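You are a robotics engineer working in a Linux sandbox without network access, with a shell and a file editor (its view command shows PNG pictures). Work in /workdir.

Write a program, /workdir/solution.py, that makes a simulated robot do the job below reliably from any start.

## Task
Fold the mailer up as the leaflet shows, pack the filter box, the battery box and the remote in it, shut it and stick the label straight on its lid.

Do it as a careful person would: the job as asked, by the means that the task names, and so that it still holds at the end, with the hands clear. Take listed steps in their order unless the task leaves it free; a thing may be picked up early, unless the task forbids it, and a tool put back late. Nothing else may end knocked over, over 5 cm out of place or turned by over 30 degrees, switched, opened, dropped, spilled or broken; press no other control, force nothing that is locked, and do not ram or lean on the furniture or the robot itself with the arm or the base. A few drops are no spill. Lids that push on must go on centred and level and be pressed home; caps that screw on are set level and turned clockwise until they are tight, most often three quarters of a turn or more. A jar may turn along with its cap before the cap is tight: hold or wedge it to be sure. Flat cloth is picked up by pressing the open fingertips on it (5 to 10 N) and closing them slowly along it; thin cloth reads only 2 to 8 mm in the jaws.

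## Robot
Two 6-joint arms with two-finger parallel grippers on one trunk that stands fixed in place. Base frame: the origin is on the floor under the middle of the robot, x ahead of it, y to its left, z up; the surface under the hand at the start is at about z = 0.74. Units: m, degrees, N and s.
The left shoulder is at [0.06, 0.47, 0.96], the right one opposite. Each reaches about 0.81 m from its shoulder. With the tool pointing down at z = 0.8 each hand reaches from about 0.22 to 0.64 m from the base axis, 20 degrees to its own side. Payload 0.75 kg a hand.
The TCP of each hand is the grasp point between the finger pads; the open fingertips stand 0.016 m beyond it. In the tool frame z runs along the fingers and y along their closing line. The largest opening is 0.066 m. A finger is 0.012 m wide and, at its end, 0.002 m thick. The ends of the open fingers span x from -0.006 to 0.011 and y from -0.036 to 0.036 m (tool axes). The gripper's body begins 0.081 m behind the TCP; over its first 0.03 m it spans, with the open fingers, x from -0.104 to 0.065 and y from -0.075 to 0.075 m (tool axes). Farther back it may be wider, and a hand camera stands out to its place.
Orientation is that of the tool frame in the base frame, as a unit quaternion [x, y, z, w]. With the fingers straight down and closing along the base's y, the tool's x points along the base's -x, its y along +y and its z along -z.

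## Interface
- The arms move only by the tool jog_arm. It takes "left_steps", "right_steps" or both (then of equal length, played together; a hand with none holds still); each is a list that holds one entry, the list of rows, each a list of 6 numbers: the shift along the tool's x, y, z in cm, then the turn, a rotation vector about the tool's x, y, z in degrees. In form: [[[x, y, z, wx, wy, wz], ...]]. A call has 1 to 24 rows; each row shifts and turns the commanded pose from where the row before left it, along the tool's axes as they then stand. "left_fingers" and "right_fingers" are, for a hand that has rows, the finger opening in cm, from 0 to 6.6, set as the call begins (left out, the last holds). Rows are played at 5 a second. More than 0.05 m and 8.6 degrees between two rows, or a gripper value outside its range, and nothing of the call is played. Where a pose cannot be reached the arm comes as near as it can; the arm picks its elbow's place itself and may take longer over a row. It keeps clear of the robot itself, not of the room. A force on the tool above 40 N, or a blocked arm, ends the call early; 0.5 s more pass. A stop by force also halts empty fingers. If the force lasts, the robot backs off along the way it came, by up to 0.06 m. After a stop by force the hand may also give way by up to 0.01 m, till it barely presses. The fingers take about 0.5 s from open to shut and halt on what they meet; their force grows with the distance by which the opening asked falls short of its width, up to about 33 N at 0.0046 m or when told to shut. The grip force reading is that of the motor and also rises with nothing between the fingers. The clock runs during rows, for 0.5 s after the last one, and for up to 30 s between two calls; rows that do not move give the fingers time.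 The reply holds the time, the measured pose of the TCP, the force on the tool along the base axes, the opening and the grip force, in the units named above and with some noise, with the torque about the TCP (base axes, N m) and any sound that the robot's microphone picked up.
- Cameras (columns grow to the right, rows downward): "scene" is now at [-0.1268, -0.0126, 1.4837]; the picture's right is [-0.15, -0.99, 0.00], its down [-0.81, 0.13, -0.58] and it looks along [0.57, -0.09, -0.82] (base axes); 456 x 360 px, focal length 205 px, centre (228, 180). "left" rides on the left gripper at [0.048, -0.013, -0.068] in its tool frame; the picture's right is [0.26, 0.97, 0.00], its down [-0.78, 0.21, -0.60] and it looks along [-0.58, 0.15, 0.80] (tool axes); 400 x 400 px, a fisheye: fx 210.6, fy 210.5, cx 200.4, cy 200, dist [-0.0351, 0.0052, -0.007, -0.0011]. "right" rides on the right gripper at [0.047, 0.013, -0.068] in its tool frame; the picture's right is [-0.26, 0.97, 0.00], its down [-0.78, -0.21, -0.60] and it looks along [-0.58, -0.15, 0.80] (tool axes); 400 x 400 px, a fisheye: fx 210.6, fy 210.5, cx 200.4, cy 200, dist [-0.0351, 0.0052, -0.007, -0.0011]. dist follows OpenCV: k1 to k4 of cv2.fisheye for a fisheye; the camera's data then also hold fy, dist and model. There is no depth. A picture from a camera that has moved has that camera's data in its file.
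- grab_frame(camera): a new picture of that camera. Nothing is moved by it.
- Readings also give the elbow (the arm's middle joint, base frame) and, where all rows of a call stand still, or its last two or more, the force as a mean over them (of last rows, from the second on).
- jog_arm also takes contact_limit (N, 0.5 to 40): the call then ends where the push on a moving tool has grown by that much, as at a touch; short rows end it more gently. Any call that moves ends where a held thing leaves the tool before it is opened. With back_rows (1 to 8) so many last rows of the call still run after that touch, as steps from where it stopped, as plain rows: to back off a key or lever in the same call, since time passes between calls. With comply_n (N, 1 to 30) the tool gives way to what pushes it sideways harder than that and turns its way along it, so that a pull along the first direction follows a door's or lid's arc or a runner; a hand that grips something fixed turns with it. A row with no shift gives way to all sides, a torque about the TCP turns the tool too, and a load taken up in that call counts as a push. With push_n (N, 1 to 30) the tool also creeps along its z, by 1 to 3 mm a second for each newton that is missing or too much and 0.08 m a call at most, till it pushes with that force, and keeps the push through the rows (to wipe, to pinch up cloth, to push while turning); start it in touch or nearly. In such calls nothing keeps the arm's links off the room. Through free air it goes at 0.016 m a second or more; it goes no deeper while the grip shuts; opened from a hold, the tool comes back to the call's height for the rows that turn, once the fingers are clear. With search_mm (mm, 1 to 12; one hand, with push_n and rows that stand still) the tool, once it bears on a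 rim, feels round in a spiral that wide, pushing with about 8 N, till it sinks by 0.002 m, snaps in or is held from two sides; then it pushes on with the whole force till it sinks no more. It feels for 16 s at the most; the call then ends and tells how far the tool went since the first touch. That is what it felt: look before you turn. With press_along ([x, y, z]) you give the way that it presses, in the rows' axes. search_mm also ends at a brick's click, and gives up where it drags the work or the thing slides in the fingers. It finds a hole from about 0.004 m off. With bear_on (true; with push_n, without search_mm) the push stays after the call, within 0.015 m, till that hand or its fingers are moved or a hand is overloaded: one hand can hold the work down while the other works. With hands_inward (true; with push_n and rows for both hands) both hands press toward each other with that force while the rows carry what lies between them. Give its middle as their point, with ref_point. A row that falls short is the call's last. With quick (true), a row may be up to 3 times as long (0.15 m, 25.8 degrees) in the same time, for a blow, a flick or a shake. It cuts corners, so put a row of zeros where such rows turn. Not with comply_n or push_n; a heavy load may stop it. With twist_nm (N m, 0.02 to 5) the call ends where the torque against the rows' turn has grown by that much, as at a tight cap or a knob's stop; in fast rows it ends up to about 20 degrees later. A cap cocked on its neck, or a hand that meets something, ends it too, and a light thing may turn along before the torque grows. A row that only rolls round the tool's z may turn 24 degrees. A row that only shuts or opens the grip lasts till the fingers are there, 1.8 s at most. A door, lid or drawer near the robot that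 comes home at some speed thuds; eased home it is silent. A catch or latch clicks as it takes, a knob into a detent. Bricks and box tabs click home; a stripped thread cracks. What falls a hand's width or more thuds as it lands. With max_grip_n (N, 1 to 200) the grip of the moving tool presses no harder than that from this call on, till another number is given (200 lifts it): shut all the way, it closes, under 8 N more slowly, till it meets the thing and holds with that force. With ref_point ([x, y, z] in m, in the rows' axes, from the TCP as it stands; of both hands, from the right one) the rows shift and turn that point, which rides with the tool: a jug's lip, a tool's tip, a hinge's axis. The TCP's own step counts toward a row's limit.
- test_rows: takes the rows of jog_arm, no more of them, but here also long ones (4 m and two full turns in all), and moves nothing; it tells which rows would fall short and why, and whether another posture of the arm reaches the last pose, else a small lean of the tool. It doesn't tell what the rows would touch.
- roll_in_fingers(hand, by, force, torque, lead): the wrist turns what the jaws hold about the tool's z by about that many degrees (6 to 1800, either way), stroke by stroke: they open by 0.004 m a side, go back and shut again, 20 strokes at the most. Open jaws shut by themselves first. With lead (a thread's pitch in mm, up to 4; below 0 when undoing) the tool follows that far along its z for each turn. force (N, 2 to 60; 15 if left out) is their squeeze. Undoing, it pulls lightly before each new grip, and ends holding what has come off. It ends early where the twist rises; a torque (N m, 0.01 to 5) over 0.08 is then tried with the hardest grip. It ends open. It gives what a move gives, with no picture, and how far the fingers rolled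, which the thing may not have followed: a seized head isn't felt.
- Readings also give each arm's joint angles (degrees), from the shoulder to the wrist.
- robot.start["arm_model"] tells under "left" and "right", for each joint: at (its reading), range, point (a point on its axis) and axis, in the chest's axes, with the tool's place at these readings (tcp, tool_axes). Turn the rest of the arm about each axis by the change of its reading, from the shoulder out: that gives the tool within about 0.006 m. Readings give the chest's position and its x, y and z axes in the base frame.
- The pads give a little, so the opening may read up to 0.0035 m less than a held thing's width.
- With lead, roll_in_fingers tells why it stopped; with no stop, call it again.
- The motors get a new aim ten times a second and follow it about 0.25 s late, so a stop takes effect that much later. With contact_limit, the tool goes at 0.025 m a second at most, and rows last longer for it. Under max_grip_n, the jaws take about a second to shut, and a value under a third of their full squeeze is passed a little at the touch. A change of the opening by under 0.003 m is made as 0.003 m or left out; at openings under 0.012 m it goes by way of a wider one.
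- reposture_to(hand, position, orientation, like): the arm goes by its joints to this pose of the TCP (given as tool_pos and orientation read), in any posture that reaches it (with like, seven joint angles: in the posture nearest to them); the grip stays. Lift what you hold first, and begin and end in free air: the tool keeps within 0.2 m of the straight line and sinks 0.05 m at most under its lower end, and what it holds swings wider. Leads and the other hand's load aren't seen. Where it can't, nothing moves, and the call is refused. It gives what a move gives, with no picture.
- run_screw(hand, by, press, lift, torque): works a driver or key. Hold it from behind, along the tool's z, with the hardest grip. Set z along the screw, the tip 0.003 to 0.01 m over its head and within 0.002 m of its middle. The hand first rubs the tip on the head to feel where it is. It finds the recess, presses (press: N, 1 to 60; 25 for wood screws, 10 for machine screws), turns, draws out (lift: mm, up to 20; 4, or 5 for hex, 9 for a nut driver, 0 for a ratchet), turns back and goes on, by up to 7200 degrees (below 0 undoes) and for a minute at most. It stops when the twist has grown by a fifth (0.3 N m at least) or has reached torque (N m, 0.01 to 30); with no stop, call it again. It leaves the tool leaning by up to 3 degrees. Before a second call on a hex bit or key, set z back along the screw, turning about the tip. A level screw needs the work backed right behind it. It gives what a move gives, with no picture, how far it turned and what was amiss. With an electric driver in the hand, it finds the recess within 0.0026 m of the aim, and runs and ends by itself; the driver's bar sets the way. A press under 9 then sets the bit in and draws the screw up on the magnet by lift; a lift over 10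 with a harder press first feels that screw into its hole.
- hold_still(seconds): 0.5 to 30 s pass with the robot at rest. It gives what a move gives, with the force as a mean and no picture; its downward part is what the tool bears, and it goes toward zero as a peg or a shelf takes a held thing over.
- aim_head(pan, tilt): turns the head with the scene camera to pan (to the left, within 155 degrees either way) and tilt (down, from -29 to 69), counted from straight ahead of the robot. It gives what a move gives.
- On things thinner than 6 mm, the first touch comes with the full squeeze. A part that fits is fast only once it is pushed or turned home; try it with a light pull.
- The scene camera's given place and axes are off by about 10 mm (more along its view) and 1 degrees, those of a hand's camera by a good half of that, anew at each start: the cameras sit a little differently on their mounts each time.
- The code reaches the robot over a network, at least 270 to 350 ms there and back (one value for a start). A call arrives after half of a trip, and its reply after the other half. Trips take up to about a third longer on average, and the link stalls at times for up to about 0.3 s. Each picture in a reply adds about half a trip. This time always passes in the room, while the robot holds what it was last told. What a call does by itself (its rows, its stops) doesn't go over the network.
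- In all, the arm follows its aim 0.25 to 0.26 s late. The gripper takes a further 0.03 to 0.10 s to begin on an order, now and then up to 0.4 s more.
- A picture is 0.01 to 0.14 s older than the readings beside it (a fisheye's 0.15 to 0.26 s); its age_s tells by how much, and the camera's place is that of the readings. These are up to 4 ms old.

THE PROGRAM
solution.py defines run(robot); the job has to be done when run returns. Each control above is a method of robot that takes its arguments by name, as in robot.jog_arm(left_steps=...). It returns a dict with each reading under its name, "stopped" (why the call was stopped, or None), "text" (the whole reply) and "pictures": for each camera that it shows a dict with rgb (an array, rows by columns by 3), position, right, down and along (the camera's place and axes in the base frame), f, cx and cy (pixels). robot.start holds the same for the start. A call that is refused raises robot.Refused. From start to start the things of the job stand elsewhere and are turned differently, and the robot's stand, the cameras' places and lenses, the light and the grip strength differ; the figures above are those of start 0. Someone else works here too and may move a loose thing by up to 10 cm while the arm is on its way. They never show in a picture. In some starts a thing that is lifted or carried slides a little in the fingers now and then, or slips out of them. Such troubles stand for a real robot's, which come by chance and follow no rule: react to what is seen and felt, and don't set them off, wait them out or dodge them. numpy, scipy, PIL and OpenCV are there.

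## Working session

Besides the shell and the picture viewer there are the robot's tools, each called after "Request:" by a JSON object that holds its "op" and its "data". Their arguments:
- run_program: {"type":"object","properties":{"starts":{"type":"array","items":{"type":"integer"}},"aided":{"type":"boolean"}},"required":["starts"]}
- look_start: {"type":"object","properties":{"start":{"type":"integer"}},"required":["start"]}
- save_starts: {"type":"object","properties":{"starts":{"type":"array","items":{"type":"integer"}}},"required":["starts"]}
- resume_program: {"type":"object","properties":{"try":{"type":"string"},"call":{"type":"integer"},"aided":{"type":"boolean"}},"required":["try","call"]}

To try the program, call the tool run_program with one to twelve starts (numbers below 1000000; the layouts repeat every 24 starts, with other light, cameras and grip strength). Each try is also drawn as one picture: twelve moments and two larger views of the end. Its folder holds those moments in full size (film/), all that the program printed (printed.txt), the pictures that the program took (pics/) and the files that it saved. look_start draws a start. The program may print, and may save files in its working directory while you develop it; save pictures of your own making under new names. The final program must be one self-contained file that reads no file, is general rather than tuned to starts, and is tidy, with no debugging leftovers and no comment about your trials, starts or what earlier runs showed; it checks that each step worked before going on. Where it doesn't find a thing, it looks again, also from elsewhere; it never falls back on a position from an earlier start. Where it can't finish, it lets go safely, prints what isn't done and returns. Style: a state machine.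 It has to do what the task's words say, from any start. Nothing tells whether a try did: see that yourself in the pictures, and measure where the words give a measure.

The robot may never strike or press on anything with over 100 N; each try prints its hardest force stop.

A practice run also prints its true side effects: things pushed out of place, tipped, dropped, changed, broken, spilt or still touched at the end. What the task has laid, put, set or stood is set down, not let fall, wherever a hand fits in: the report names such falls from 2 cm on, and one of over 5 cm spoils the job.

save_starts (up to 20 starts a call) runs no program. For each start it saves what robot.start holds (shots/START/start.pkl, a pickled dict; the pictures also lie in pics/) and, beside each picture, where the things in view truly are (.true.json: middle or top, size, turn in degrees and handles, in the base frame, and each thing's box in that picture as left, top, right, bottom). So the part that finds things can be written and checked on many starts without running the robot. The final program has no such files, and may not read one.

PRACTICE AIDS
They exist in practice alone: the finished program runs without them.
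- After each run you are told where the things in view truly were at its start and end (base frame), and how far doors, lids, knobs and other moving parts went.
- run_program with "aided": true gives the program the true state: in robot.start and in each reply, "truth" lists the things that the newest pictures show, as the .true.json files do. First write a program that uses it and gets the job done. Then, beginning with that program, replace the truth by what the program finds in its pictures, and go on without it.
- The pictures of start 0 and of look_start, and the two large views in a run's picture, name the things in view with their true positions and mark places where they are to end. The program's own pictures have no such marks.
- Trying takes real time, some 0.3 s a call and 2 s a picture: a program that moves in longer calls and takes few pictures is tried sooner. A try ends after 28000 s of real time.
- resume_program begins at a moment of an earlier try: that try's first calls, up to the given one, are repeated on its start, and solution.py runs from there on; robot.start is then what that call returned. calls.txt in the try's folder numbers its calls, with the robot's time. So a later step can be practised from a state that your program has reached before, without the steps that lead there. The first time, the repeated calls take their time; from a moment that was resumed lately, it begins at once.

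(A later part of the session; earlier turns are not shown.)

```bash
cd /workdir && cat src/1_geometry.py src/2_arms.py
```

```text
"""Fold a mailer box, pack three things in it, shut it and stick a label on its lid.

Lengths are in mm, angles in degrees and forces in N. A pose is a 4 x 4 matrix, and the pose
of a hand is that of the point midway between its fingertips.
"""
import copy
import itertools
import math
import re
from collections import Counter, namedtuple
from functools import lru_cache

import cv2
import numpy as np
from numpy.linalg import inv, norm
from scipy.spatial import ConvexHull
from scipy.spatial.transform import Rotation

# ---------------------------------------------------------------------------------------------
# Geometry
# ---------------------------------------------------------------------------------------------

LEFT, RIGHT = HANDS = ("left", "right")
SIDE = {LEFT: 1, RIGHT: -1}
OTHER = {LEFT: RIGHT, RIGHT: LEFT}
TABLE_Z = 740.0


def cos(angle):
    return math.cos(math.radians(angle))


def sin(angle):
    return math.sin(math.radians(angle))


def at(x=0.0, y=0.0, z=0.0):
    return np.array([[1, 0, 0, x], [0, 1, 0, y], [0, 0, 1, z], [0, 0, 0, 1.0]])


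def rx(angle):
    c, s = cos(angle), sin(angle)
    return np.array([[1, 0, 0, 0], [0, c, -s, 0], [0, s, c, 0], [0, 0, 0, 1]])


def ry(angle):
    c, s = cos(angle), sin(angle)
    return np.array([[c, 0, s, 0], [0, 1, 0, 0], [-s, 0, c, 0], [0, 0, 0, 1]])


def rz(angle):
    c, s = cos(angle), sin(angle)
    return np.array([[c, -s, 0, 0], [s, c, 0, 0], [0, 0, 1, 0], [0, 0, 0, 1]])


def motion(six):
    """The pose given by a shift and a rotation vector."""
    pose = at(*six[:3])
    pose[:3, :3] = cv2.Rodrigues(np.radians(np.asarray(six[3:], float)))[0]
    return pose


def difference(start, end):
    """The shift and rotation vector that lead from one pose to another, in the first's axes."""
    step = inv(start) @ end
    return np.r_[step[:3, 3], np.degrees(Rotation.from_matrix(step[:3, :3]).as_rotvec())]


def close_to(pose, other, distance, angle):
    change = difference(pose, other)
    return norm(change[:3]) < distance and norm(change[3:]) < angle


def about(point, turn):
    return at(*point) @ turn @ inv(at(*point))


def apply(pose, points):
    return np.asarray(points) @ pose[:3, :3].T + pose[:3, 3]


def moved_to(pose, point):
    """The pose with its orientation kept and its origin at the point."""
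    return at(*(point - pose[:3, 3])) @ pose


def heading(pose):
    return math.degrees(math.atan2(pose[1, 0], pose[0, 0]))


def level(pose):
    """What is left of a pose without its height and its tilt."""
    return at(*pose[:2, 3]) @ rz(heading(pose))


def unit(vectors):
    return vectors / (norm(vectors, axis=-1, keepdims=True) + 1e-12)


def dot(a, b):
    return (a * b).sum(-1)


def grid(*axes):
    return np.array(list(itertools.product(*axes)), float)


def tool(azimuth, tilt, roll=0):
    """A hand that points toward an azimuth, tilted from straight down.

    With no roll the fingers close along a level line and the camera is underneath.
    """
    return rz(azimuth) @ ry(180 - tilt) @ rz(roll)


class Trouble(Exception):
    """A step did not go as it should."""


class Undone(Trouble):
    """What the step before had done no longer holds."""


def require(condition, complaint, kind=Trouble):
    if not condition:
        raise kind(complaint)


# ---------------------------------------------------------------------------------------------
# Arms
# ---------------------------------------------------------------------------------------------

UPPER_ARM, FOREARM = 305.8, 300.0
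TCP_TO_TIP = at(3, 0, 16)
WRIST_TO_TIP = ry(90) @ at(z=199.8) @ TCP_TO_TIP
JOINT_MIN = np.array([-170, -100, 38, -168, -100, -168])
JOINT_MAX = np.array([170, 67, 170, 168, 120, 168])
FRICTION = np.array([0.16, 0.4, 0.28, 0.14, 0.2, 0.18])      # degrees that a joint trails its aim
FRICTION_PER_NM = np.array([0, 0.1, 0.05, 0, 0, 0])
SAG_PER_NM = np.array([0.3, 0.17, 0.1, 0.5, 0.3, 0.5])
STAND_CORNER = np.array([200, 845])                          # x and z just clear of the stand's edge
OPEN = 66

Waypoint = namedtuple("Waypoint", "pose force joints", defaults=(np.zeros(3), None))


def pressing(pose, down, ahead=0.0):
    """A waypoint at which the fingertips push with the given force."""
    return Waypoint(pose, np.array([ahead, 0.0, -down]))


def shoulder(hand):
    return np.array([60.0, 470.0 * SIDE[hand], 960.0])


def chain(hand, q):
    """The hand's pose, the joints' axes and a point on each axis."""
    s = -SIDE[hand]
    upper = at(*shoulder(hand)) @ rz(s * q[0]) @ ry(q[1] - 78.77)
    fore = upper @ at(UPPER_ARM) @ ry(q[2] - 11.23)
    wrist = fore @ at(FOREARM) @ rx(s * q[3]) @ ry(q[4])
    axes = np.array([(0, 0, s), upper[:3, 1], upper[:3, 1], s * fore[:3, 0], wrist[:3, 1],
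                     s * wrist[:3, 0]])
    points = np.array([link[:3, 3] for link in (upper, upper, fore, wrist, wrist, wrist)])
    return wrist @ rx(s * q[5]) @ WRIST_TO_TIP, axes, points


def postures(hand, pose):
    """The joint angles that reach a pose, with the wrist bent down and with it bent up."""
    s = -SIDE[hand]
    wrist = pose @ inv(WRIST_TO_TIP)
    line = wrist[:3, 3] - shoulder(hand)
    reach = min(norm(line), UPPER_ARM + FOREARM - 1)
    azimuth = math.degrees(math.atan2(line[1], line[0]))
    rise = math.asin(line[2] / norm(line))
    excess = UPPER_ARM ** 2 - FOREARM ** 2
    upper = math.degrees(rise + math.acos((reach ** 2 + excess) / (2 * UPPER_ARM * reach)))
    fore = math.degrees(rise - math.acos((reach ** 2 - excess) / (2 * FOREARM * reach)))
    m = inv(rz(azimuth) @ ry(-fore)) @ wrist
    return [np.r_[s * azimuth, 78.77 - upper, 11.23 + upper - fore,
                  np.degrees([s * math.atan2(bend * m[1, 0], -bend * m[2, 0]),
                              bend * math.acos(np.clip(m[0, 0], -1, 1)),
                              s * math.atan2(bend * m[0, 1], bend * m[0, 2])])]
            for bend in (1, -1)]


def follow(hand, start, goal):
    """Joint angles near `start` that reach the goal; at a joint's limit its turn gives way."""
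    q = np.array(start, float)
    limited = np.zeros(6, bool)
    for _ in range(12):
        pose, axes, points = chain(hand, q)
        limited |= (q < JOINT_MIN) | (q > JOINT_MAX)
        limit = np.where(q - JOINT_MIN < JOINT_MAX - q, JOINT_MIN, JOINT_MAX)
        slopes = np.vstack([0.3 * np.cross(axes, pose[:3, 3] - points).T, axes.T,
                            0.08 * np.eye(6), np.diag(100.0 * limited)])
        errors = np.r_[0.3 * np.degrees(goal[:3, 3] - pose[:3, 3]),
                       pose[:3, :3] @ difference(pose, goal)[3:],
                       0.08 * (start - q), 100.0 * limited * (limit - q)]
        step = np.linalg.lstsq(slopes, errors, rcond=None)[0]
        q += step * min(1, 15 / (abs(step).max() + 1e-9))
        if abs(step).max() < 0.003:
            break
    return q


def torques(hand, q, force=(0, 0, 0)):
    """The joint torques (N m) of the arm's weight, and those that a push of the tips takes."""
    pose, axes, points = chain(hand, q)
    root, elbow, wrist = points[1:4]
    masses = ((1, 0.8, root + 0.68 * (elbow - root)), (2, 0.32, elbow + 0.35 * (wrist - elbow)),
              (3, 0.41, elbow + 0.84 * (wrist - elbow)), (4, 0.11, wrist + 47 * pose[:3, 2]),
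              (5, 0.65, wrist + 100 * pose[:3, 2] - 10 * pose[:3, 0]))
    moments = sum(mass * (centre - points) * (np.arange(6) <= link)[:, None]
                  for link, mass, centre in masses)
    return (dot(axes, np.cross(moments, (0, 0, -9.81))) / 1000,
            dot(axes, np.cross(pose[:3, 3] - points, force)) / 1000)


@lru_cache(maxsize=None)
def hand_parts(gap):
    """Convex hulls round the fingers, their rail, the camera, the bracket and the wrist."""
    fingers = [np.vstack([grid((-width, width), (s * gap / 2, s * (gap / 2 + thickness)), (z,))
                          for width, thickness, z in ((6, 2, 0), (26, 27, -62), (20, 27, -96))])
               for s in (1, -1)]
    body = [grid((-27, 21), (-77, 77), (-96, -126)), grid((21, 62), (-22, 22), (-88, -121)),
            grid((-118, -27), (-24, 24), (-106, -166)), grid((-33, 27), (-30, 30), (-126, -231))]
    return [ConvexHull(corners) for corners in fingers + body]


def awkwardness(hand, pose, obstacles):
    """How far a pose takes the joints past their limits, or the hand into the stand or the points."""
    q = postures(hand, pose)[0]
    parts = hand_parts(OPEN)
    corners = apply(pose, np.vstack([hull.points for hull in parts]))
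    local = np.column_stack([apply(inv(pose), obstacles), np.ones(len(obstacles))])
    excesses = [*(JOINT_MIN - q), *(q - JOINT_MAX), 12 - q[4],
                3 * (STAND_CORNER - corners[:, ::2]).min(axis=1).max(),
                max((-local @ hull.equations.T).min(axis=1).max() for hull in parts)]
    return np.maximum(np.add(excesses, 3), 0).sum()


def rows_between(start, end, step):
    """How many rows it takes to go smoothly from one waypoint to the next."""
    change = difference(start.pose, end.pose)
    return 1 + int(max(norm(change[:3]) / step, norm(change[3:]) / 5,
                       norm(end.force - start.force) / 3))


class Arms:
    """Moves the fingertips along paths, making up for the joints' offsets, sag and friction."""

    def __init__(self, robot):
        self.robot = robot
        self.reading = robot.start
        self.clicks = 0
        self.offset = {hand: np.zeros(6) for hand in HANDS}
        self.drift = {hand: np.zeros(6) for hand in HANDS}
        self.effort = {hand: np.zeros(6) for hand in HANDS}
        self.commanded = {}
        self.aim = {}
        for hand in HANDS:
            self.settle(hand)

    def call(self, name, **arguments):
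        try:
            reply = getattr(self.robot, name)(**arguments)
        except self.robot.Refused as refusal:
            raise Trouble(f"{name} was refused: {refusal}") from refusal
        self.clicks += bool(re.search("heard.*click", reply.get("text", "")))
        if "left_tool_pos" in reply:
            self.reading = reply
        return reply

    def joints(self, hand):
        """The joint angles as read, sharpened by the finer reading of the tool's position."""
        q = np.delete(self.reading[hand + "_joint angles"], 2)
        pose, axes, points = chain(hand, q)
        tcp = (pose @ inv(TCP_TO_TIP))[:3, 3]
        slopes = np.radians(np.cross(axes, tcp - points).T)
        return q + np.linalg.pinv(slopes) @ (1000 * np.array(self.reading[hand + "_tool_pos"]) - tcp)

    def pose(self, hand):
        return chain(hand, self.joints(hand) + self.offset[hand])[0]

    def gap(self, hand):
        return 1000 * self.reading[hand + "_finger_gap"]

    def reposture(self, hand, q):
        tcp = chain(hand, q)[0] @ inv(TCP_TO_TIP)
        self.call("reposture_to", hand=hand, position=(tcp[:3, 3] / 1000).tolist(),
                  orientation=Rotation.from_matrix(tcp[:3, :3]).as_quat().tolist(),
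                  like=np.insert(q, 2, 0).tolist())
        self.commanded[hand] = tcp

    def settle(self, hand):
        """Command the hand to stay where it is, which makes its commanded pose known."""
        q = self.joints(hand)
        self.aim[hand] = Waypoint(self.pose(hand))
        try:
            self.reposture(hand, q - SAG_PER_NM * torques(hand, q)[0])
        except Trouble:
            self.commanded[hand] = chain(hand, q)[0] @ inv(TCP_TO_TIP)

    def joint_commands(self, hand, path):
        """What the soft joints have to be told so that the hand follows the waypoints."""
        commands = []
        previous = self.joints(hand)
        for waypoint in path:
            q = waypoint.joints
            if q is None:
                q = follow(hand, previous + self.offset[hand], waypoint.pose)
            q = q - self.offset[hand]
            weight, effort = torques(hand, q, waypoint.force)
            travel = q - previous + 0.05 * (effort - self.effort[hand])
            self.effort[hand] = effort
            self.drift[hand] = np.clip(self.drift[hand] + travel / 0.03, -1, 1)
            load = weight - effort
            lead = self.drift[hand] * (FRICTION + FRICTION_PER_NM * abs(load)) - SAG_PER_NM * load
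            if not commands:
                commands.append(previous + lead)
            commands.append(q + lead)
            previous = q
        return commands

    def tcp_commands(self, paths):
        """The TCP's commanded poses, one a row, with rows added wherever a joint turns fast."""
        commands = {hand: self.joint_commands(hand, path) for hand, path in paths.items()}
        counts = 1 + np.max([[max(abs(b - a).max() / 10,
                                  norm(difference(chain(hand, a)[0], chain(hand, b)[0])[3:]) / 6)
                              for a, b in zip(qs, qs[1:])]
                             for hand, qs in commands.items()], axis=0).astype(int)
        poses = {}
        for hand, qs in commands.items():
            legs = [np.linspace(a, b, n + 1)[1:] for a, b, n in zip(qs, qs[1:], counts)]
            poses[hand] = [chain(hand, q)[0] @ inv(TCP_TO_TIP) for q in np.vstack([qs[0], *legs])]
        return poses

    def play(self, paths, gap=None, **options):
        """Play equally long lists of waypoints, one list for each hand that moves."""
        remaining = self.tcp_commands(paths)
        while any(remaining.values()):
            arguments = dict(options)
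            for hand, poses in remaining.items():
                stretch = [self.commanded[hand]] + poses[:24]
                rows = np.array([difference(a, b) for a, b in zip(stretch, stretch[1:])])
                arguments[hand + "_steps"] = [(rows / (10, 10, 10, 1, 1, 1)).tolist()]
                if gap is not None:
                    arguments[hand + "_fingers"] = min(float(gap), OPEN) / 10
            reply = self.call("jog_arm", **arguments)
            self.commanded.update({hand: poses[:24][-1] for hand, poses in remaining.items()})
            played = 24
            if reply["stopped"] or "out of reach" in reply["text"]:
                resting = {hand: [self.aim[hand]] for hand in HANDS if hand not in paths}
                for hand in HANDS:
                    self.settle(hand)
                slipped = re.search(r"stopped in row (\d+).*left the tool", reply["text"])
                require(slipped, f"an arm was stopped: {reply['stopped'] or 'out of reach'}")
                if resting:
                    self.move_together(resting)
                played = max(int(slipped.group(1)) - 2, 1)
            remaining = {hand: poses[played:] for hand, poses in remaining.items()}
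        self.aim.update({hand: path[-1]._replace(joints=None) for hand, path in paths.items()})

    def move_together(self, routes, step=20, **options):
        """Go straight from pose to pose, `step` mm a row; the hands reach each pose together."""
        paths = {hand: [] for hand in routes}
        starts = [self.aim[hand] for hand in routes]
        for goals in zip(*routes.values()):
            ends = [goal if isinstance(goal, Waypoint) else Waypoint(goal) for goal in goals]
            count = max(rows_between(start, end, step) for start, end in zip(starts, ends))
            for hand, start, end in zip(routes, starts, ends):
                change = difference(start.pose, end.pose)
                paths[hand] += [Waypoint(start.pose @ motion(share * change),
                                         start.force + share * (end.force - start.force))
                                for share in np.linspace(0, 1, count + 1)[1:]]
            starts = ends
        self.play(paths, **options)

    def move(self, hand, *route, **options):
        self.move_together({hand: route}, **options)

    def fingers(self, hand, gap, force=200):
        """Set the fingers' gap with the hand at rest, and return the gap that they reach."""
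        rows = 3 if force == 200 else 7
        self.play({hand: [self.aim[hand]] * rows}, gap=gap, max_grip_n=force)
        return self.gap(hand)

    def swing(self, hand, goal, wrist_up=None, **options):
        """Go straight to a pose through free air, turning the wrist joint by joint."""
        down, up = postures(hand, goal)
        if wrist_up is None:
            wrist_up = abs(down[3]) > 125 or abs(down[5]) > 170
        first, last = self.joints(hand) + self.offset[hand], up if wrist_up else down
        if first[4] * last[4] < 0:
            self.reposture(hand, last - self.offset[hand])
            self.play({hand: [Waypoint(goal)]}, **options)
            return
        start = self.aim[hand]
        count = max(int(abs(last - first).max() / 6) + 1, rows_between(start, Waypoint(goal), 25))
        path = []
        for q, tip in zip(np.linspace(first, last, count + 1)[1:],
                          np.linspace(start.pose[:3, 3], goal[:3, 3], count + 1)[1:]):
            for _ in range(4):
                pose, axes, points = chain(hand, q)
                slopes = np.cross(axes, pose[:3, 3] - points)[:3].T
                q[:3] += np.degrees(np.linalg.solve(slopes, tip - pose[:3, 3]))
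                q[2] = max(q[2], 30)
            path.append(Waypoint(chain(hand, q)[0], joints=q))
        self.play({hand: path}, **options)

    def wait(self, seconds):
        self.call("hold_still", seconds=seconds)
```

```bash
cd /workdir && cat src/3_mailer.py src/4_vision.py
```

```text
# ---------------------------------------------------------------------------------------------
# The mailer
# ---------------------------------------------------------------------------------------------
# The mailer's frame lies in the middle of its base, half way through the card, with x toward
# the lid and y to the left. A panel's angle is 0 when it lies flat and grows as it folds in.

HALF_CARD = 1.5
BASE_Z = TABLE_Z + HALF_CARD
WALL_X, WALL_Y = 51.5, 88.2

Panel = namedtuple("Panel", "parent hinge outward outline")


def cut_panels():
    """The panels of the flat blank, parents first, each with its outline anticlockwise."""
    def across(parent, x, direction, half):
        outline = [(u, -v) for u, v in half] + half[::-1]
        return Panel(parent, np.array([x, 0, 0]), np.array([direction, 0, 0]), np.array(outline))

    panels = {
        "base": across(None, 0, 1, [(-WALL_X, WALL_Y), (WALL_X, WALL_Y)]),
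        "front": across("base", -WALL_X, -1, [(-114, 85), (-WALL_X, 85)]),
        "back": across("base", WALL_X, 1, [(WALL_X, 85), (114.3, 85)]),
        "lid": across("back", 114.3, 1, [(114.3, 77.3), (213.8, 77.3)]),
        "tuck": across("lid", 213.8, 1,
                       [(213.8, 71.7), (251.5, 71.7), (263.8, 66.2), (270.2, 53.7)]),
    }
    ear = [(55, 85), (57, 132), (96.4, 132), (110.7, 107), (112, 85)]
    wing = [(117, 77.3), (119.8, 90.8), (127.3, 103.2), (142.1, 117.9), (159.8, 130.2),
            (188.6, 130.2), (207, 77.3)]
    for side, s in SIDE.items():
        for name, parent, corners in (
                ("front ear", "front", [(-x, y) for x, y in ear[::-1]]),
                ("back ear", "back", ear),
                ("outer", "base", [(-52.7, WALL_Y), (-52.7, 151.3), (52.7, 151.3), (52.7, WALL_Y)]),
                ("top", f"{side} outer", [(-48.8, 151.3), (-48.8, 158.1), (48.8, 158.1), (48.8, 151.3)]),
                ("inner", f"{side} top", [(-48.5, 158.1), (-45.5, 219), (45.5, 219), (48.5, 158.1)]),
                ("wing", "lid", wing)):
            outline = (np.array(corners) * (1, s))[::-s]
            panels[f"{side} {name}"] = Panel(parent, np.array([0, outline[0, 1], 0]),
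                                             np.array([0, s, 0]), outline)
    return panels


PANELS = cut_panels()
HINGES = list(PANELS)[1:]


def sides_of(outline):
    """The start, end and outward normal of each side of an anticlockwise outline."""
    ends = np.roll(outline, -1, axis=0)
    return outline, ends, unit(ends - outline)[:, ::-1] * (1, -1)


def depth_inside(outline, points):
    """How far inside a convex outline the points lie."""
    starts, _, normals = sides_of(outline)
    return (dot(starts, normals) - points[:, :2] @ normals.T).min(axis=1)


def along_outline(outline, spacing):
    """Points along a level outline, and the outward normal at each."""
    points, normals = [], []
    for start, end, normal in zip(*sides_of(outline)):
        count = max(int(norm(end - start) / spacing), 1)
        points += [(*(start + (end - start) * (i + 0.5) / count), 0) for i in range(count)]
        normals += [(*normal, 0)] * count
    return np.array(points), np.array(normals)


class Rim:
    """Points along the edges of all panels of the flat blank."""

    def __init__(self):
        points, normals = zip(*(along_outline(panel.outline, 5) for panel in PANELS.values()))
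        self.panel = np.repeat(np.arange(len(PANELS)), [len(part) for part in points])
        self.points, self.outward = np.vstack(points), np.vstack(normals)
        self.normals = np.tile((0, 0, 1), (len(self.points), 1))
        self.well_inside = np.vstack([0.6 * part + 0.4 * part.mean(axis=0) for part in points])
        beyond = self.points + 0.5 * self.outward
        self.creased = np.any([depth_inside(p.outline, beyond) > 0 for p in PANELS.values()], axis=0)
        self.fluted = ~self.creased & (abs(self.outward[:, 0]) > 0.5)

    def placed(self, frames, vectors, shifted=False):
        """Vectors or points of the flat blank, each taken along with its panel."""
        frames = np.array(list(frames.values()))[self.panel]
        return np.einsum("nij,nj->ni", frames[:, :3, :3], vectors) + shifted * frames[:, :3, 3]


RIM = Rim()


def fold(pose, angles):
    """For each panel, the transform that takes it from the flat blank to its place."""
    frames = {"base": pose}
    for name in HINGES:
        panel, angle = PANELS[name], angles.get(name, 0)
        turn = ry(-angle * panel.outward[0]) if panel.outward[0] else rx(angle * panel.outward[1])
        turn[:3, 3] = panel.hinge - turn[:3, :3] @ panel.hinge
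        frames[name] = frames[panel.parent] @ turn
    return frames


def distance_to_card(frames, origin, rays):
    """How far each ray goes until it meets a panel; infinite if it meets none."""
    nearest = np.full(len(rays), np.inf)
    for name, frame in frames.items():
        start, ways = (origin - frame[:3, 3]) @ frame[:3, :3], rays @ frame[:3, :3]
        distance = -start[2] / (ways[:, 2] + 1e-12)
        inside = depth_inside(PANELS[name].outline, start + distance[:, None] * ways) >= 0
        nearest = np.where(inside & (distance > 0), np.minimum(nearest, distance), nearest)
    return nearest


# ---------------------------------------------------------------------------------------------
# Seeing
# ---------------------------------------------------------------------------------------------

CARD_COLOUR = np.array([54, 112, 112])
CELL = 5.0
MAP_X, MAP_Y = np.arange(50, 800, CELL), np.arange(-700, 700, CELL)


def tealness(rgb):
    return (rgb[..., 1] - rgb[..., 0]) / (rgb[..., 1] + rgb[..., 0] + 20)


def blueness(rgb):
    return (rgb[..., 2] - rgb[..., 1]) / (rgb[..., 2] + rgb[..., 1] + 20)


def looks_like_card(rgb):
    """1 for the mailer's teal, -1 for its background, 0 for what may lie in front of it."""
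    teal = tealness(rgb) > 0.21
    return 1.0 * teal - (~teal & (rgb[..., 1] > 80) & (blueness(rgb) > -0.2))


def card_edge(inside, outside):
    """Whether an edge leads from teal card to something other than a dark part of the robot."""
    return ((tealness(inside) > 0.2) & (tealness(outside) < tealness(inside) - 0.08)
            & (tealness(outside) < 0.23)
            & ((outside[..., 1] > 60) | (tealness(outside) < -0.03)))


def finger_edge(inside, outside):
    return outside[..., 1] > 1.15 * inside[..., 1] + 8


class View:
    """A picture, with what the robot read of itself when it was taken."""

    def __init__(self, name, picture, arms):
        self.name = name
        axes = np.column_stack([picture[axis] for axis in ("right", "down", "along")])
        self.given = motion(np.r_[1000 * np.array(picture["position"]),
                                  np.degrees(Rotation.from_matrix(axes).as_rotvec())])
        self.camera = self.given
        self.focal = np.array([picture["f"], picture.get("fy", picture["f"])])
        self.centre = np.array([picture["cx"], picture["cy"]]) - 0.5
        self.angles = np.linspace(0, 1.4, 300)
        self.radii = np.tan(self.angles)
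        if "dist" in picture:
            self.radii = self.angles * np.polyval([*picture["dist"][::-1], 1], self.angles ** 2)
        self.raw = cv2.GaussianBlur(np.asarray(picture["rgb"], np.float32), (0, 0), 0.7)
        self.rgb = self.raw
        self.joints = {hand: arms.joints(hand) for hand in HANDS}
        self.gaps = {hand: arms.gap(hand) for hand in HANDS}
        self.clear = np.ones(self.rgb.shape[:2], np.float32)

    def project(self, points, camera=None):
        camera = self.camera if camera is None else camera
        local = (points - camera[:3, 3]) @ camera[:3, :3]
        aside = norm(local[..., :2], axis=-1) + 1e-9
        radius = np.interp(np.arctan2(aside, local[..., 2]), self.angles, self.radii, right=9)
        return local[..., :2] * (radius / aside)[..., None] * self.focal + self.centre

    def rays(self, pixels):
        flat = (pixels - self.centre) / self.focal
        angle = np.interp(norm(flat, axis=-1), self.radii, self.angles)[..., None]
        return np.concatenate([unit(flat) * np.sin(angle), np.cos(angle)], -1) @ self.camera[:3, :3].T

    def scaled(self, reach):
        """A reach in pixels, shortened for the scene camera, in which things look small."""
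        return reach if self.name in HANDS else 2 + reach // 6

    def pixel_grid(self, spacing):
        height, width = self.clear.shape
        start = (spacing - 1) / 2
        return np.stack(np.meshgrid(np.arange(start, width, spacing),
                                    np.arange(start, height, spacing)), -1)

    @staticmethod
    def sample(image, pixels):
        if not pixels.size:
            return np.zeros(pixels.shape[:-1] + image.shape[2:])
        places = pixels.reshape(len(pixels), -1, 2).astype(np.float32)
        values = cv2.remap(image, places, None, cv2.INTER_LINEAR)
        return values.reshape(pixels.shape[:-1] + image.shape[2:])

    def colour(self, pixels):
        return self.sample(self.rgb, pixels)

    def sees(self, pixels):
        return self.sample(self.clear, pixels) > 0.9

    def mask_hands(self, offsets):
        """Mark the pixels that the lens or a hand may hide."""
        pixels = self.pixel_grid(4)
        rays = self.rays(pixels)
        clear = rays @ self.camera[:3, 2] > cos(60)
        for hand in HANDS:
            pose = chain(hand, self.joints[hand] + offsets[hand])[0]
            origin, ways = apply(inv(pose), self.camera[:3, 3]), rays @ pose[:3, :3]
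            parts = hand_parts(round(self.gaps[hand]))
            for hull in parts[:2] if hand == self.name else parts:
                normals, heights = hull.equations[:, :3], hull.equations[:, 3]
                rates = ways @ normals.T + 1e-9
                crossings = -(normals @ origin + heights - 1) / rates
                entry = np.where(rates < 0, crossings, 0).max(-1)
                clear &= entry > np.where(rates > 0, crossings, np.inf).min(-1)
        self.clear = cv2.resize(clear.astype(np.float32), self.clear.shape[::-1])

    def find_edges(self, points, along, outward, reach, accept):
        """Seek the nearest edge of the accepted kind across the outline at each of its points.

        Returns which points found one, where, and the outline's normal in the picture.
        """
        pixels = self.project(points)
        normals = unit(self.project(points + 0.1 * along) - pixels)[:, ::-1] * (1, -1)
        normals *= np.sign(dot(normals, self.project(points + 0.1 * outward) - pixels))[:, None]
        steps = np.arange(-reach - 2, reach + 2.1, 0.5)
        profiles = self.colour(pixels[:, None] + normals[:, None] * steps[:, None])
        inside, outside = profiles[:, :-8], profiles[:, 8:]
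        change = norm(profiles[:, 5:-1] - profiles[:, 1:-5], axis=-1)
        before, peak, after = change[:, :-2], change[:, 1:-1], change[:, 2:]
        edges = (peak >= before) & (peak > after) & (peak > 12) & accept(inside, outside)
        places = steps[4:-4] + 0.25 * (after - before) / np.maximum(2 * peak - before - after, 1e-6)
        best = np.where(edges, abs(places), np.inf).argmin(axis=1)
        targets = pixels + normals * places[np.arange(len(points)), best][:, None]
        found = edges.any(axis=1) & self.sees(pixels) & self.sees(targets)
        return found, targets[found], normals[found]


def refine(guess, prior, doubt, match, reaches):
    """Fit parameters to edges in pictures, seeking the edges within ever shorter reaches.

    `match(x, reach)` pairs a model with edges and returns a function that gives their misfit in
    pixels. The result is the parameters, their remaining doubt and the last misfits.
    """
    x = np.array(guess, float)
    firmness = 1 / np.square(doubt)
    for reach in reaches:
        misfit = match(x, reach)
        errors = misfit(x)
        slopes = np.column_stack([(misfit(x + 0.01 * nudge) - errors) / 0.01
                                  for nudge in np.eye(len(x))])
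        scale = max(reach / 4, 0.6)
        step = np.zeros(len(x))
        for _ in range(8):
            weights = 0.25 / (scale ** 2 + (errors + slopes @ step) ** 2)
            normal = slopes.T @ (weights[:, None] * slopes) + np.diag(firmness)
            step = np.linalg.solve(normal, firmness * (prior - x) - slopes.T @ (weights * errors))
        x += step
    return x, np.sqrt(np.diag(inv(normal))), misfit(x)


def from_above(views, feature, z):
    """Maps over the table of a colour feature at a height, one a view, 0 where it is unseen."""
    points = np.stack(np.broadcast_arrays(MAP_X[:, None], MAP_Y[None, :], z), -1)
    pixels = [view.project(points) for view in views]
    return np.array([view.sample(feature(view.rgb).astype(np.float32), p) * view.sees(p)
                     for view, p in zip(views, pixels)])


def search_table(views, marks, yaws):
    """The place on the table where a model's points best show their colours.

    `marks` holds pairs of a colour feature and the points, at their true heights, that have it.
    """
    layers = []
    for feature, points in marks:
        storeys = np.round(points[:, 2] / 20)
        for storey in np.unique(storeys):
            layer = points[storeys == storey]
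            seen = from_above(views, feature, layer[:, 2].mean()).mean(axis=0)
            layers.append((seen.astype(np.float32) / len(points) / len(marks), layer))
    best_score, best_pose = -np.inf, None
    for yaw in yaws:
        scores = 0
        for seen, points in layers:
            cells = np.round(apply(rz(yaw), points)[:, :2] / CELL).astype(int)
            size = abs(cells).max()
            kernel = np.zeros((2 * size + 1, 2 * size + 1), np.float32)
            np.add.at(kernel, tuple((cells + size).T), 1)
            scores = scores + cv2.filter2D(seen, -1, kernel, borderType=cv2.BORDER_CONSTANT)
        i, j = np.unravel_index(scores.argmax(), scores.shape)
        if scores[i, j] > best_score:
            best_score, best_pose = scores[i, j], at(MAP_X[i], MAP_Y[j]) @ rz(yaw)
    return best_pose


def card_filling(views):
    """A function that tells how much card, less background, placed panels cover in the pictures."""
    seen = []
    for view in views:
        pixels = view.pixel_grid(5 if view.name in HANDS else 3).reshape(-1, 2)
        votes = looks_like_card(view.colour(pixels)) * view.sees(pixels)
        seen.append((view.camera[:3, 3], view.rays(pixels[votes != 0]), votes[votes != 0]))
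    return lambda frames: sum(votes @ np.isfinite(distance_to_card(frames, origin, rays))
                              for origin, rays, votes in seen)


def match_card(view, frames, reach):
    """Pair the mailer's outline in a view, and its brown cut edges, with edges in the picture.

    Returns a function of the rim's points and the camera's pose that gives the misfits.
    """
    origin = view.camera[:3, 3]
    points = RIM.placed(frames, RIM.points, True)
    outward = RIM.placed(frames, RIM.outward)
    normals = RIM.placed(frames, RIM.normals)
    along = np.cross(normals, outward)
    rays, distances = unit(points - origin), norm(points - origin, axis=1)
    aside = np.cross(along, rays)
    aside = unit(aside) * np.sign(dot(aside, outward))[:, None]
    half_width = HALF_CARD * np.where(RIM.creased, 1, abs(dot(normals, aside)))
    brown = RIM.fluted & (dot(outward, rays) < 0)
    shifts = aside * np.where(brown, -half_width, half_width)[:, None]
    unhidden = distance_to_card(frames, origin, rays) > distances - 2
    beside = unit(points + aside * (4 + distances / 100)[:, None] - origin)
    outermost = np.isinf(distance_to_card(frames, origin, beside))
    usable = unhidden & (outermost | (brown & (half_width > distances / 200)))
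    chosen = np.flatnonzero(usable & (abs(dot(aside, outward)) > 0.15))
    found, targets, across = view.find_edges((points + shifts)[chosen], along[chosen], aside[chosen],
                                             reach, card_edge)
    chosen = chosen[found]
    across *= np.minimum(distances[chosen, None] / 250, 1)
    return lambda rim, camera: dot(view.project((rim + shifts)[chosen], camera) - targets, across)


def finger_outline(gap):
    """Points along the outline of the fingers as their camera sees it, and its direction there."""
    points, along = [], []
    for s in (1, -1):
        corners = np.array([(-20.5, 4.2, -47.2), (-4.2, -0.25, -1.2), (5.2, -0.25, -1.2),
                            (5.2, 2.15, -1.2), (11.7, 15.1, -32.2)])
        corners = (corners + (0, gap / 2, 0)) * (1, s, 1)
        for first, count in ((0, 10), (1, 4), (3, 10)):
            points += list(np.linspace(corners[first], corners[first + 1], count + 2)[1:-1])
            along += [s * unit(corners[first + 1] - corners[first])] * count
    return np.array(points), np.array(along)


def finger_contrast(view, shifts):
    """How well the fingers' outline parts dark from light, for each shift of the camera."""
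    points, along = finger_outline(view.gaps[view.name])
    seen = inv(view.camera)
    points = apply(seen, points) - shifts[:, None]
    outward = 1.5 * unit(np.cross(along @ seen[:3, :3].T, points))
    inside, outside = (view.colour(view.project(points + s * outward, np.eye(4)))[..., 1]
                       for s in (-1, 1))
    return np.clip(outside - inside, -40, 40).mean(axis=1)


def match_fingers(view, reach):
    """Pair the outline of a camera's own open fingers with edges in its picture."""
    points, along = finger_outline(view.gaps[view.name])
    outward = unit(np.cross(along, points - view.camera[:3, 3]))
    found, targets, across = view.find_edges(points, along, outward, reach, finger_edge)
    return lambda camera: dot(view.project(points[found], camera) - targets, across)


class Eyes:
    """Takes pictures, and knows the cameras' colour casts and how they truly sit on their mounts."""

    CAMERAS = ("scene", *HANDS)

    def __init__(self, arms):
        self.arms = arms
        self.mount = {name: np.zeros(6) for name in self.CAMERAS}
        self.gains = {name: np.ones(3) for name in self.CAMERAS}

    def camera(self, view):
        camera = view.given @ motion(self.mount[view.name])
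        if view.name in HANDS:
            hand, q = view.name, view.joints[view.name]
            camera = chain(hand, q + self.arms.offset[hand])[0] @ inv(chain(hand, q)[0]) @ camera
        return camera

    def locate(self, view):
        view.camera = self.camera(view)
        view.rgb = view.raw * self.gains[view.name].astype(np.float32)
        view.mask_hands(self.arms.offset)
        return view

    def take(self, *names):
        replies = [self.arms.call("grab_frame", camera=name) for name in names]
        return [self.locate(View(name, reply["pictures"][name], self.arms))
                for name, reply in zip(names, replies)]

    def balance(self, views, box):
        """Set each camera's colours so that the flat blank looks the same in all."""
        points = apply(box.pose, RIM.well_inside)
        for name in self.CAMERAS:
            colours = np.vstack([view.sample(view.raw, pixels)[view.sees(pixels)] for view in views
                                 if view.name == name for pixels in [view.project(points)]])
            require(len(colours) > 50, f"the {name} camera does not see the blank")
            self.gains[name] = CARD_COLOUR / np.maximum(np.median(colours, axis=0), 1)

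    def find_mount(self, hand, views):
        """Find where a hand's camera sits from how it sees the open fingers, in the hand's frame."""
        seat = motion(np.median([difference(chain(hand, view.joints[hand])[0], view.given)
                                 for view in views], axis=0))

        def match(x, reach):
            for view in views:
                view.camera, view.clear = seat @ motion(x), np.ones_like(view.clear)
            matches = [match_fingers(view, reach) for view in views]
            return lambda trial: np.concatenate([fit(seat @ motion(trial)) for fit in matches])

        match(np.zeros(6), 2)
        shifts = grid(range(-14, 15, 2), range(-14, 15, 2), range(-24, 25, 3))
        contrast = sum(finger_contrast(view, shifts) for view in views)
        self.mount[hand], _, misfits = refine(np.r_[shifts[contrast.argmax()], 0, 0, 0], 0,
                                              [5, 5, 8, 0.02, 0.02, 0.02], match, (6, 4, 3, 2))
        require((abs(misfits) < 1).sum() > 20 * len(views), f"the {hand} fingers were not made out")
        return match(self.mount[hand], 2)

    def calibrate(self, views, box):
        """Find the joints' offsets, the cameras' mounts and the flat blank's place all at once."""
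        self.balance(views, box)
        fingers = {hand: self.find_mount(hand, [view for view in views if view.name == hand])
                   for hand in HANDS}
        found = box.pose

        def adopt(x):
            self.mount = dict(zip(self.CAMERAS, x[:18].reshape(3, 6)))
            self.arms.offset = dict(zip(HANDS, x[18:30].reshape(2, 6)))
            box.pose = found @ at(x[30], x[31]) @ rz(x[32])

        def match(x, reach):
            adopt(x)
            matches = [match_card(self.locate(view), box.frames(), reach) for view in views]

            def misfit(trial):
                adopt(trial)
                rim = apply(box.pose, RIM.points)
                return np.concatenate([fit(rim, self.camera(view)) for view, fit in zip(views, matches)]
                                      + [0.5 * fingers[hand](self.mount[hand]) for hand in HANDS])
            return misfit

        guess = np.r_[np.zeros(6), self.mount[LEFT], self.mount[RIGHT], np.zeros(15)]
        doubt = ([10, 10, 15, 1, 1, 1] + [5, 5, 8, 0.4, 0.4, 0.4] * 2
                 + [0.8, 0.3, 0.3, 3, 2, 1.5] * 2 + [20, 20, 5])
        x, _, misfits = refine(guess, 0, doubt, match, (30, 30, 20, 12, 8, 5, 3, 2))
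        adopt(x)
        require((abs(misfits) < 1).sum() > 110 * len(views), "the cameras could not be calibrated")


class Box:
    """What is known of the mailer: its pose, its panels' angles and how doubtful these are."""

    def __init__(self):
        self.pose = at(z=BASE_Z)
        self.angle = dict.fromkeys(HINGES, 0.0)
        self.doubt = dict.fromkeys(HINGES, 0.3)

    def frames(self):
        return fold(self.pose, self.angle)

    def expect(self, name, angle, doubt=10):
        self.angle[name], self.doubt[name] = angle, doubt

    def surface(self, pose):
        """Points spread over the panels, a little inside their edges."""
        return RIM.placed(fold(pose, self.angle), RIM.points - 6 * RIM.outward, True)[::2]

    def search(self, views, turn=180):
        """Seek the mailer, folded as it is thought to be, all over the table."""
        marks = [(looks_like_card, RIM.placed(fold(at(z=BASE_Z), self.angle), RIM.well_inside, True))]
        self.pose = search_table(views, marks, heading(self.pose) + np.arange(-turn, turn, 3)) @ at(z=BASE_Z)

    def agreement(self, views):
        """The share of the mailer's visible points that have its colour in the pictures."""
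        points = self.surface(self.pose)
        normals = RIM.placed(self.frames(), RIM.normals)[::2]
        votes = np.concatenate([looks_like_card(view.colour(pixels)) * view.sees(pixels)
                                * (abs(dot(normals, unit(points - view.camera[:3, 3]))) > 0.25)
                                for view in views for pixels in [view.project(points)]])
        return (votes > 0).sum() / (abs(votes).sum() + 3)

    def scan(self, views, name):
        """Give a panel the angle at which the mailer's outline best fills its colour."""
        filling = card_filling(views)

        def score(angle):
            return filling(fold(self.pose, {**self.angle, name: angle})) - 0.1 * abs(angle - self.angle[name])

        self.expect(name, max([self.angle[name], *range(-12, 127, 6)], key=score))

    def fit(self, views, unsure):
        """Fit the pose and the panels' angles to the edges in the pictures."""
        for name in unsure:
            self.scan(views, name)
        start = at(z=BASE_Z) @ level(self.pose)

        def frames(x):
            return fold(start @ motion(x[:6]), dict(zip(HINGES, x[6:])))

        def match(x, reach):
            matches = [match_card(view, frames(x), view.scaled(reach)) for view in views]

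            def misfit(trial):
                rim = RIM.placed(frames(trial), RIM.points, True)
                return np.concatenate([fit(rim, view.camera) for view, fit in zip(views, matches)])
            return misfit

        prior = np.r_[np.zeros(6), [self.angle[name] for name in HINGES]]
        doubt = [8, 8, 0.2, 0.1, 0.1, 4, *self.doubt.values()]
        x, left, _ = refine(prior, prior, doubt, match, (20, 14, 8, 5, 3, 2))
        self.pose = start @ motion(x[:6])
        self.angle = dict(zip(HINGES, x[6:]))
        self.doubt = dict(zip(HINGES, np.minimum(doubt[6:], np.hypot(left[6:], 3))))
```

```bash
cd /workdir && cat src/5_things.py src/6_bench.py
```

```text
class Room:
    """How far each place on the table lies from the things that stand round the blank."""

    def __init__(self, views, box):
        beside = apply(box.pose, (RIM.points + 10 * RIM.outward)[~RIM.creased])
        sightings = 0
        for view in views:
            pixels = view.project(beside)
            table = np.median(view.colour(pixels[view.sees(pixels)]), axis=0)

            def bare(rgb):
                unlike = np.hypot(tealness(rgb) - tealness(table), blueness(rgb) - blueness(table))
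                return ((unlike < 0.045) & (rgb[..., 1] > 0.6 * table[1])) | (tealness(rgb) > 0.15)
            sightings = sightings + from_above([view], bare, TABLE_Z)[0]
        free = cv2.medianBlur((sightings > 0).astype(np.uint8), 3)
        self.distance = CELL * (cv2.distanceTransform(free, cv2.DIST_L2, 5)
                                - cv2.distanceTransform(1 - free, cv2.DIST_L2, 5))

    def clearance(self, pose, angles):
        """The room that the mailer's side panels would have at a pose."""
        rim = RIM.placed(fold(np.eye(4), angles), RIM.points, True)
        cells = (apply(pose, rim[abs(rim[:, 1]) > 80])[:, :2] - (MAP_X[0], MAP_Y[0])) / CELL
        return View.sample(self.distance, cells[:, ::-1]).min()

    def place(self, x, y, angles):
        """A pose for the mailer near the wished place, facing the robot and clear of other things."""
        def cost(shift):
            clearance = self.clearance(at(x + shift[0], y + shift[1], BASE_Z), angles)
            return 5 * abs(shift[0]) + abs(shift[1]) + 12 * max(12 - clearance, 0)

        shift = min(grid((-10, 0, 10), range(-160, 41, 4)), key=cost)
        return at(x + shift[0], y + shift[1], BASE_Z)

    def way(self, start, goal, angles):
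        """Poses that lead the mailer to a goal, stepping aside where it would brush other things."""
        def stepped_aside(share):
            pose = start @ motion(share * difference(start, goal))
            costs = {y: abs(y) + max(35 - self.clearance(at(y=y) @ pose, angles), 0) ** 2 / 10
                     for y in range(-40, 41, 2)}
            return at(y=min(costs, key=costs.get)) @ pose

        return [start, *map(stepped_aside, np.arange(1, 8) / 8), goal]


def looks_yellow(rgb):
    return (blueness(rgb) < -0.15) & (tealness(rgb) > 0.45 * blueness(rgb))


def looks_orange(rgb):
    return (tealness(rgb) < -0.13) & (tealness(rgb) < 0.45 * blueness(rgb))


def relative_light(rgb):
    """The brightness of each pixel as a share of that of the light things round it."""
    light = rgb.max(-1) + 1
    return light / cv2.morphologyEx(light, cv2.MORPH_CLOSE, np.ones((121, 121)))


def looks_dark(rgb):
    return (relative_light(rgb) < 0.55) & (tealness(rgb) < 0.12) & (blueness(rgb) > -0.2)


def looks_white(rgb):
    return (relative_light(rgb) > 0.6) & (rgb[..., 1] > 60) & (abs(tealness(rgb) + blueness(rgb)) < 0.085)


class Block:
    """A thing of one colour with the shape of a brick. Its pose lies in the middle of its top."""

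    def __init__(self, name, size, top, looks_right):
        self.name, self.size, self.top, self.looks_right = name, np.array(size), top, looks_right
        outline = np.array([(-1, -1), (1, -1), (1, 1), (-1, 1)]) * self.size[:2] / 2
        self.rim, self.outward = along_outline(outline, 4)
        self.inside = self.rim - 4 * self.outward
        self.around = self.rim + 12 * self.outward
        self.pose = None

    def patches(self, rgb):
        """Where a picture has the thing's colour, with print and glare filled in."""
        mask = self.looks_right(rgb).astype(np.uint8)
        contours, hierarchy = cv2.findContours(mask, cv2.RETR_CCOMP, cv2.CHAIN_APPROX_SIMPLE)
        for index, hole in enumerate(contours):
            parent = hierarchy[0, index, 3]
            if parent >= 0 and cv2.contourArea(hole) < min(0.8 * cv2.contourArea(contours[parent]), 6000):
                cv2.fillPoly(mask, [hole], 1)
        return mask.astype(np.float32)

    def marked(self, view):
        """The view with the thing's patches as a fourth colour."""
        view = copy.copy(view)
        view.rgb = np.dstack([view.rgb, self.patches(view.rgb)])
        return view

    def search(self, views):
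        """Seek the thing all over the table, and tell whether it was found."""
        marks = [(self.patches, self.inside + (0, 0, self.top)),
                 (lambda rgb: 1 - 2 * self.patches(rgb), self.around + (0, 0, self.top))]
        rough = search_table(views, marks, range(-90, 90, 10)) @ at(z=self.top)
        guess = max((rough, rough @ rz(90)), key=lambda pose: self.fit(views, pose))
        return self.fit(views, guess) > 0.45

    def match(self, view, pose, reach):
        """Pair the thing's outline in a marked view with the edges of its patch."""
        facing = dot(self.outward, apply(inv(pose), view.camera[:3, 3]) - self.rim) > 0
        points = self.rim - np.outer(facing, (0, 0, self.size[2]))
        outward = self.outward @ pose[:3, :3].T
        found, targets, across = view.find_edges(
            apply(pose, points), np.cross(pose[:3, 2], outward), outward, reach,
            lambda inside, outside: inside[..., 3] > outside[..., 3] + 0.4)
        return lambda trial: dot(view.project(apply(trial, points[found])) - targets, across)

    def fit(self, views, guess, height_doubt=0.3, tilt_doubt=0.1):
        """Fit the pose to the edges in the pictures. Returns up to 1 for each that shows it."""
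        views = [self.marked(view) for view in views]

        def match(x, reach):
            matches = [self.match(view, guess @ motion(x), view.scaled(reach)) for view in views]
            return lambda trial: np.concatenate([fit(guess @ motion(trial)) for fit in matches])

        x, _, misfits = refine(np.zeros(6), 0, [10, 10, height_doubt, tilt_doubt, tilt_doubt, 10],
                               match, (20, 14, 8, 5, 4, 3))
        self.pose = guess @ motion(x)
        filled = max((view.colour(pixels)[:, 3] * view.sees(pixels)).mean()
                     for view in views for pixels in [view.project(apply(self.pose, self.inside))])
        return filled * np.exp(-(misfits / 2) ** 2).sum() / len(self.rim)


# ---------------------------------------------------------------------------------------------
# Working on the mailer
# ---------------------------------------------------------------------------------------------

def grip_on(panel, hand):
    """The pose, on the flat blank, of a hand that holds the front wall or the lid."""
    s = SIDE[hand]
    if panel == "front":
        return at(-87, 41 * s) @ ry(-90) @ tool(-90 * s, 24, 180)
    return at(174, 48 * s) @ ry(90) @ tool(-90 * s, 75)


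class Bench:
    """The moves that the steps share. They take poses in the mailer's frame."""

    def __init__(self, robot):
        self.arms = Arms(robot)
        self.eyes = Eyes(self.arms)
        self.box = Box()
        self.room = None
        self.way_out = dict.fromkeys(HANDS, 0)
        self.holding = dict.fromkeys(HANDS)
        self.carrier = None
        self.taken_at = None

    def placed(self, route):
        return [waypoint._replace(pose=self.box.pose @ waypoint.pose)
                if isinstance(waypoint, Waypoint) else self.box.pose @ waypoint for waypoint in route]

    def trace(self, hand, *route, step=10, **options):
        self.arms.move(hand, *self.placed(route), step=step, **options)

    def trace_together(self, routes, step=10):
        self.arms.move_together({hand: self.placed(route) for hand, route in routes.items()}, step)

    def aim(self, hand):
        return inv(self.box.pose) @ self.arms.aim[hand].pose

    def home(self, hand):
        """A point beside the mailer where a hand can turn freely."""
        return np.array([340, np.clip(self.box.pose[1, 3], -50, 30) + 220 * SIDE[hand], 930])

    def look(self, *unsure):
        """Look where the mailer is now. Unsure panels may be far off their expected angles."""
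        views = self.eyes.take(*Eyes.CAMERAS)
        elsewhere = copy.deepcopy(self.box)
        self.box.fit(views, unsure)
        if self.box.agreement(views) < 0.9:
            elsewhere.search(views, 48)
            elsewhere.fit(views, unsure)
            filling = card_filling(views)
            if filling(elsewhere.frames()) > 1.02 * filling(self.box.frames()):
                self.box = elsewhere
        if unsure:
            self.box.fit(views, unsure)
        require(self.box.agreement(views) > 0.72, "the mailer was not found")
        return views

    def check_place(self):
        """Take a last look before a hand goes in."""
        planned = self.box.pose
        views = self.look()
        require(close_to(self.box.pose, planned, 20, 12), "the mailer has been moved")
        return views

    def approach(self, hand, target, distance, gap):
        """Come to a pose along the fingers."""
        near = target @ at(z=-distance)
        waiting = np.maximum(self.home(hand), (-np.inf, -np.inf, BASE_Z + near[2, 3]))
        self.arms.swing(hand, moved_to(self.box.pose @ target, waiting), gap=gap)
        self.trace(hand, near, step=25)
        self.check_place()
        self.way_out[hand] = distance
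        self.trace(hand, near, target)

    def withdraw(self, hand, gap=None):
        """Open the fingers to the gap, back off along them and go home."""
        here = self.arms.aim[hand].pose
        release = {} if gap is None else {"gap": gap, "max_grip_n": 200}
        self.arms.move(hand, here, here, here @ at(z=-self.way_out[hand]), step=12, **release)
        self.way_out[hand], self.holding[hand] = 0, None
        self.arms.move(hand, moved_to(here, self.home(hand)), step=25)

    def watch(self, hand):
        """From home, bring the hand's camera to where it overlooks the mailer."""
        s = SIDE[hand]
        x, y = np.clip(self.box.pose[:2, 3], (360, -130), (400, 60))
        self.arms.swing(hand, at(x + 30, y + 215 * s, 930) @ tool(-105 * s, 50), gap=OPEN)

    def let_go(self):
        for hand in filter(self.holding.get, HANDS):
            self.withdraw(hand, 30)

    def stand_back(self):
        """Let go of the mailer and bring both hands clear. A carried thing stays in the hand."""
        for hand in sorted(HANDS, key=lambda hand: bool(self.holding[hand])):
            self.withdraw(hand, None if hand == self.carrier else max(self.arms.gap(hand) + 12, 25))
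            if hand != self.carrier:
                self.watch(hand)

    def recover(self, unsure):
        """After a failed step, stand back and see how things are."""
        self.stand_back()
        if self.room:
            self.look(*unsure)

    def carry(self, hand, taken_at):
        self.carrier, self.taken_at, self.way_out[hand] = hand, taken_at, 0

    def put_back(self):
        """Set the carried thing down where it was taken from."""
        hand = self.carrier
        self.arms.swing(hand, at(z=150) @ self.taken_at)
        self.arms.move(hand, self.taken_at, step=8)
        self.carrier, self.way_out[hand] = None, 60
        self.withdraw(hand, OPEN)

    def find(self, hand, thing):
        """Seek a thing with a hand's camera, from one place after another."""
        views = []
        for x, y in ((440, 380), (370, 270), (430, 140), (330, 420), (300, 60)):
            self.arms.swing(hand, at(x, y * SIDE[hand], 1000) @ tool(0, 0), gap=OPEN, max_grip_n=200)
            views += self.eyes.take(hand)
            if len(views) > 1 and thing.search(views[-2:]):
                return
        raise Trouble(f"the {thing.name} was not found")

    def confirm(self, name, angle, least):
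        """See that a panel has been folded about as far as expected."""
        self.box.expect(name, angle)
        self.look(name)
        require(self.box.angle[name] > least, f"the {name} panel did not stay folded")

    def pinch(self, hand, name):
        require(1 < self.arms.fingers(hand, 0) < 8, f"the {hand} hand missed the {name}")

    def press(self, hand, target, force, distance=40):
        """Hold the mailer down with the shut fingers."""
        self.approach(hand, at(z=10) @ target, distance, 0)
        self.trace(hand, target, pressing(target, force), step=4)

    def hold(self, hand, panel):
        """Take the mailer by the front wall or by the lid, and set that side upright."""
        def grip():
            return fold(np.eye(4), self.box.angle)[panel] @ grip_on(panel, hand)

        if self.holding[hand] == panel:
            return
        self.let_go()
        self.approach(hand, grip(), *((70, 45) if panel == "front" else (95, 40)))
        self.pinch(hand, panel)
        self.holding[hand] = panel
        wall = "front" if panel == "front" else "back"
        self.box.expect(wall, 91, 3)
        self.trace(hand, pressing(grip(), 3), step=4)
        self.look()

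    def slide(self, hand, pose):
        """Slide the held mailer to another place."""
        if close_to(self.box.pose, pose, 10, 3):
            return
        grip = self.aim(hand)
        way = self.room.way(self.box.pose, pose, self.box.angle)
        self.arms.move(hand, *[place @ at(z=4) @ grip for place in way], pressing(pose @ grip, 3), step=10)
        self.box.pose = pose
        self.look()

    def bring(self, hand, panel, y, yaw=0):
        """Hold the mailer by a panel at a place where both hands reach it."""
        self.hold(hand, panel)
        self.slide(hand, self.room.place(365, y, self.box.angle) @ rz(yaw))

    def tip_up(self, holder, lift, roll):
        """Lift the held mailer, its far side most. Returns the holder's pose that sets it down."""
        grip = self.aim(holder)
        tilt = at(z=lift) @ about((*grip[:2, 3], 0), rx(-roll * SIDE[holder]))
        self.trace(holder, tilt @ grip)
        return grip

    def sweep(self, hand, name, place, turn, radius, depth, gap, give=0, distance=40, squeeze=0):
        """Fold a flap of a held wall right over with one finger, and pinch its crease.

        Returns the route along which the opened fingers leave the crease.
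        """
        panel = PANELS[name]

        def beside_hinge(out, up):
            point = panel.hinge + abs(panel.outward[[1, 0, 2]]) * place + panel.outward * out + (0, 0, up)
            return at(*apply(fold(np.eye(4), self.box.angle)[panel.parent], point)) @ turn

        def pushing(angle):
            return beside_hinge(radius * cos(angle) + 5 * sin(angle),
                                radius * sin(angle) - 6 * cos(angle) - gap / 2 - 1
                                + give * np.clip(angle / 20, 0, 1))

        start = min(self.box.angle[name], 0) - 25
        self.approach(hand, pushing(start), distance, gap)
        self.trace(hand, *map(pushing, np.linspace(start, 90, 12)))
        self.trace(hand, beside_hinge(-depth, 4), step=6)
        self.trace(hand, *[beside_hinge(-depth, 1 + squeeze / 2)] * 4, gap=squeeze)
        self.arms.wait(4)
        require(self.arms.gap(hand) > 2.75, f"the fingers missed the {name}")
        return [beside_hinge(-depth, 4)] * 2 + [beside_hinge(25, 4)]
```

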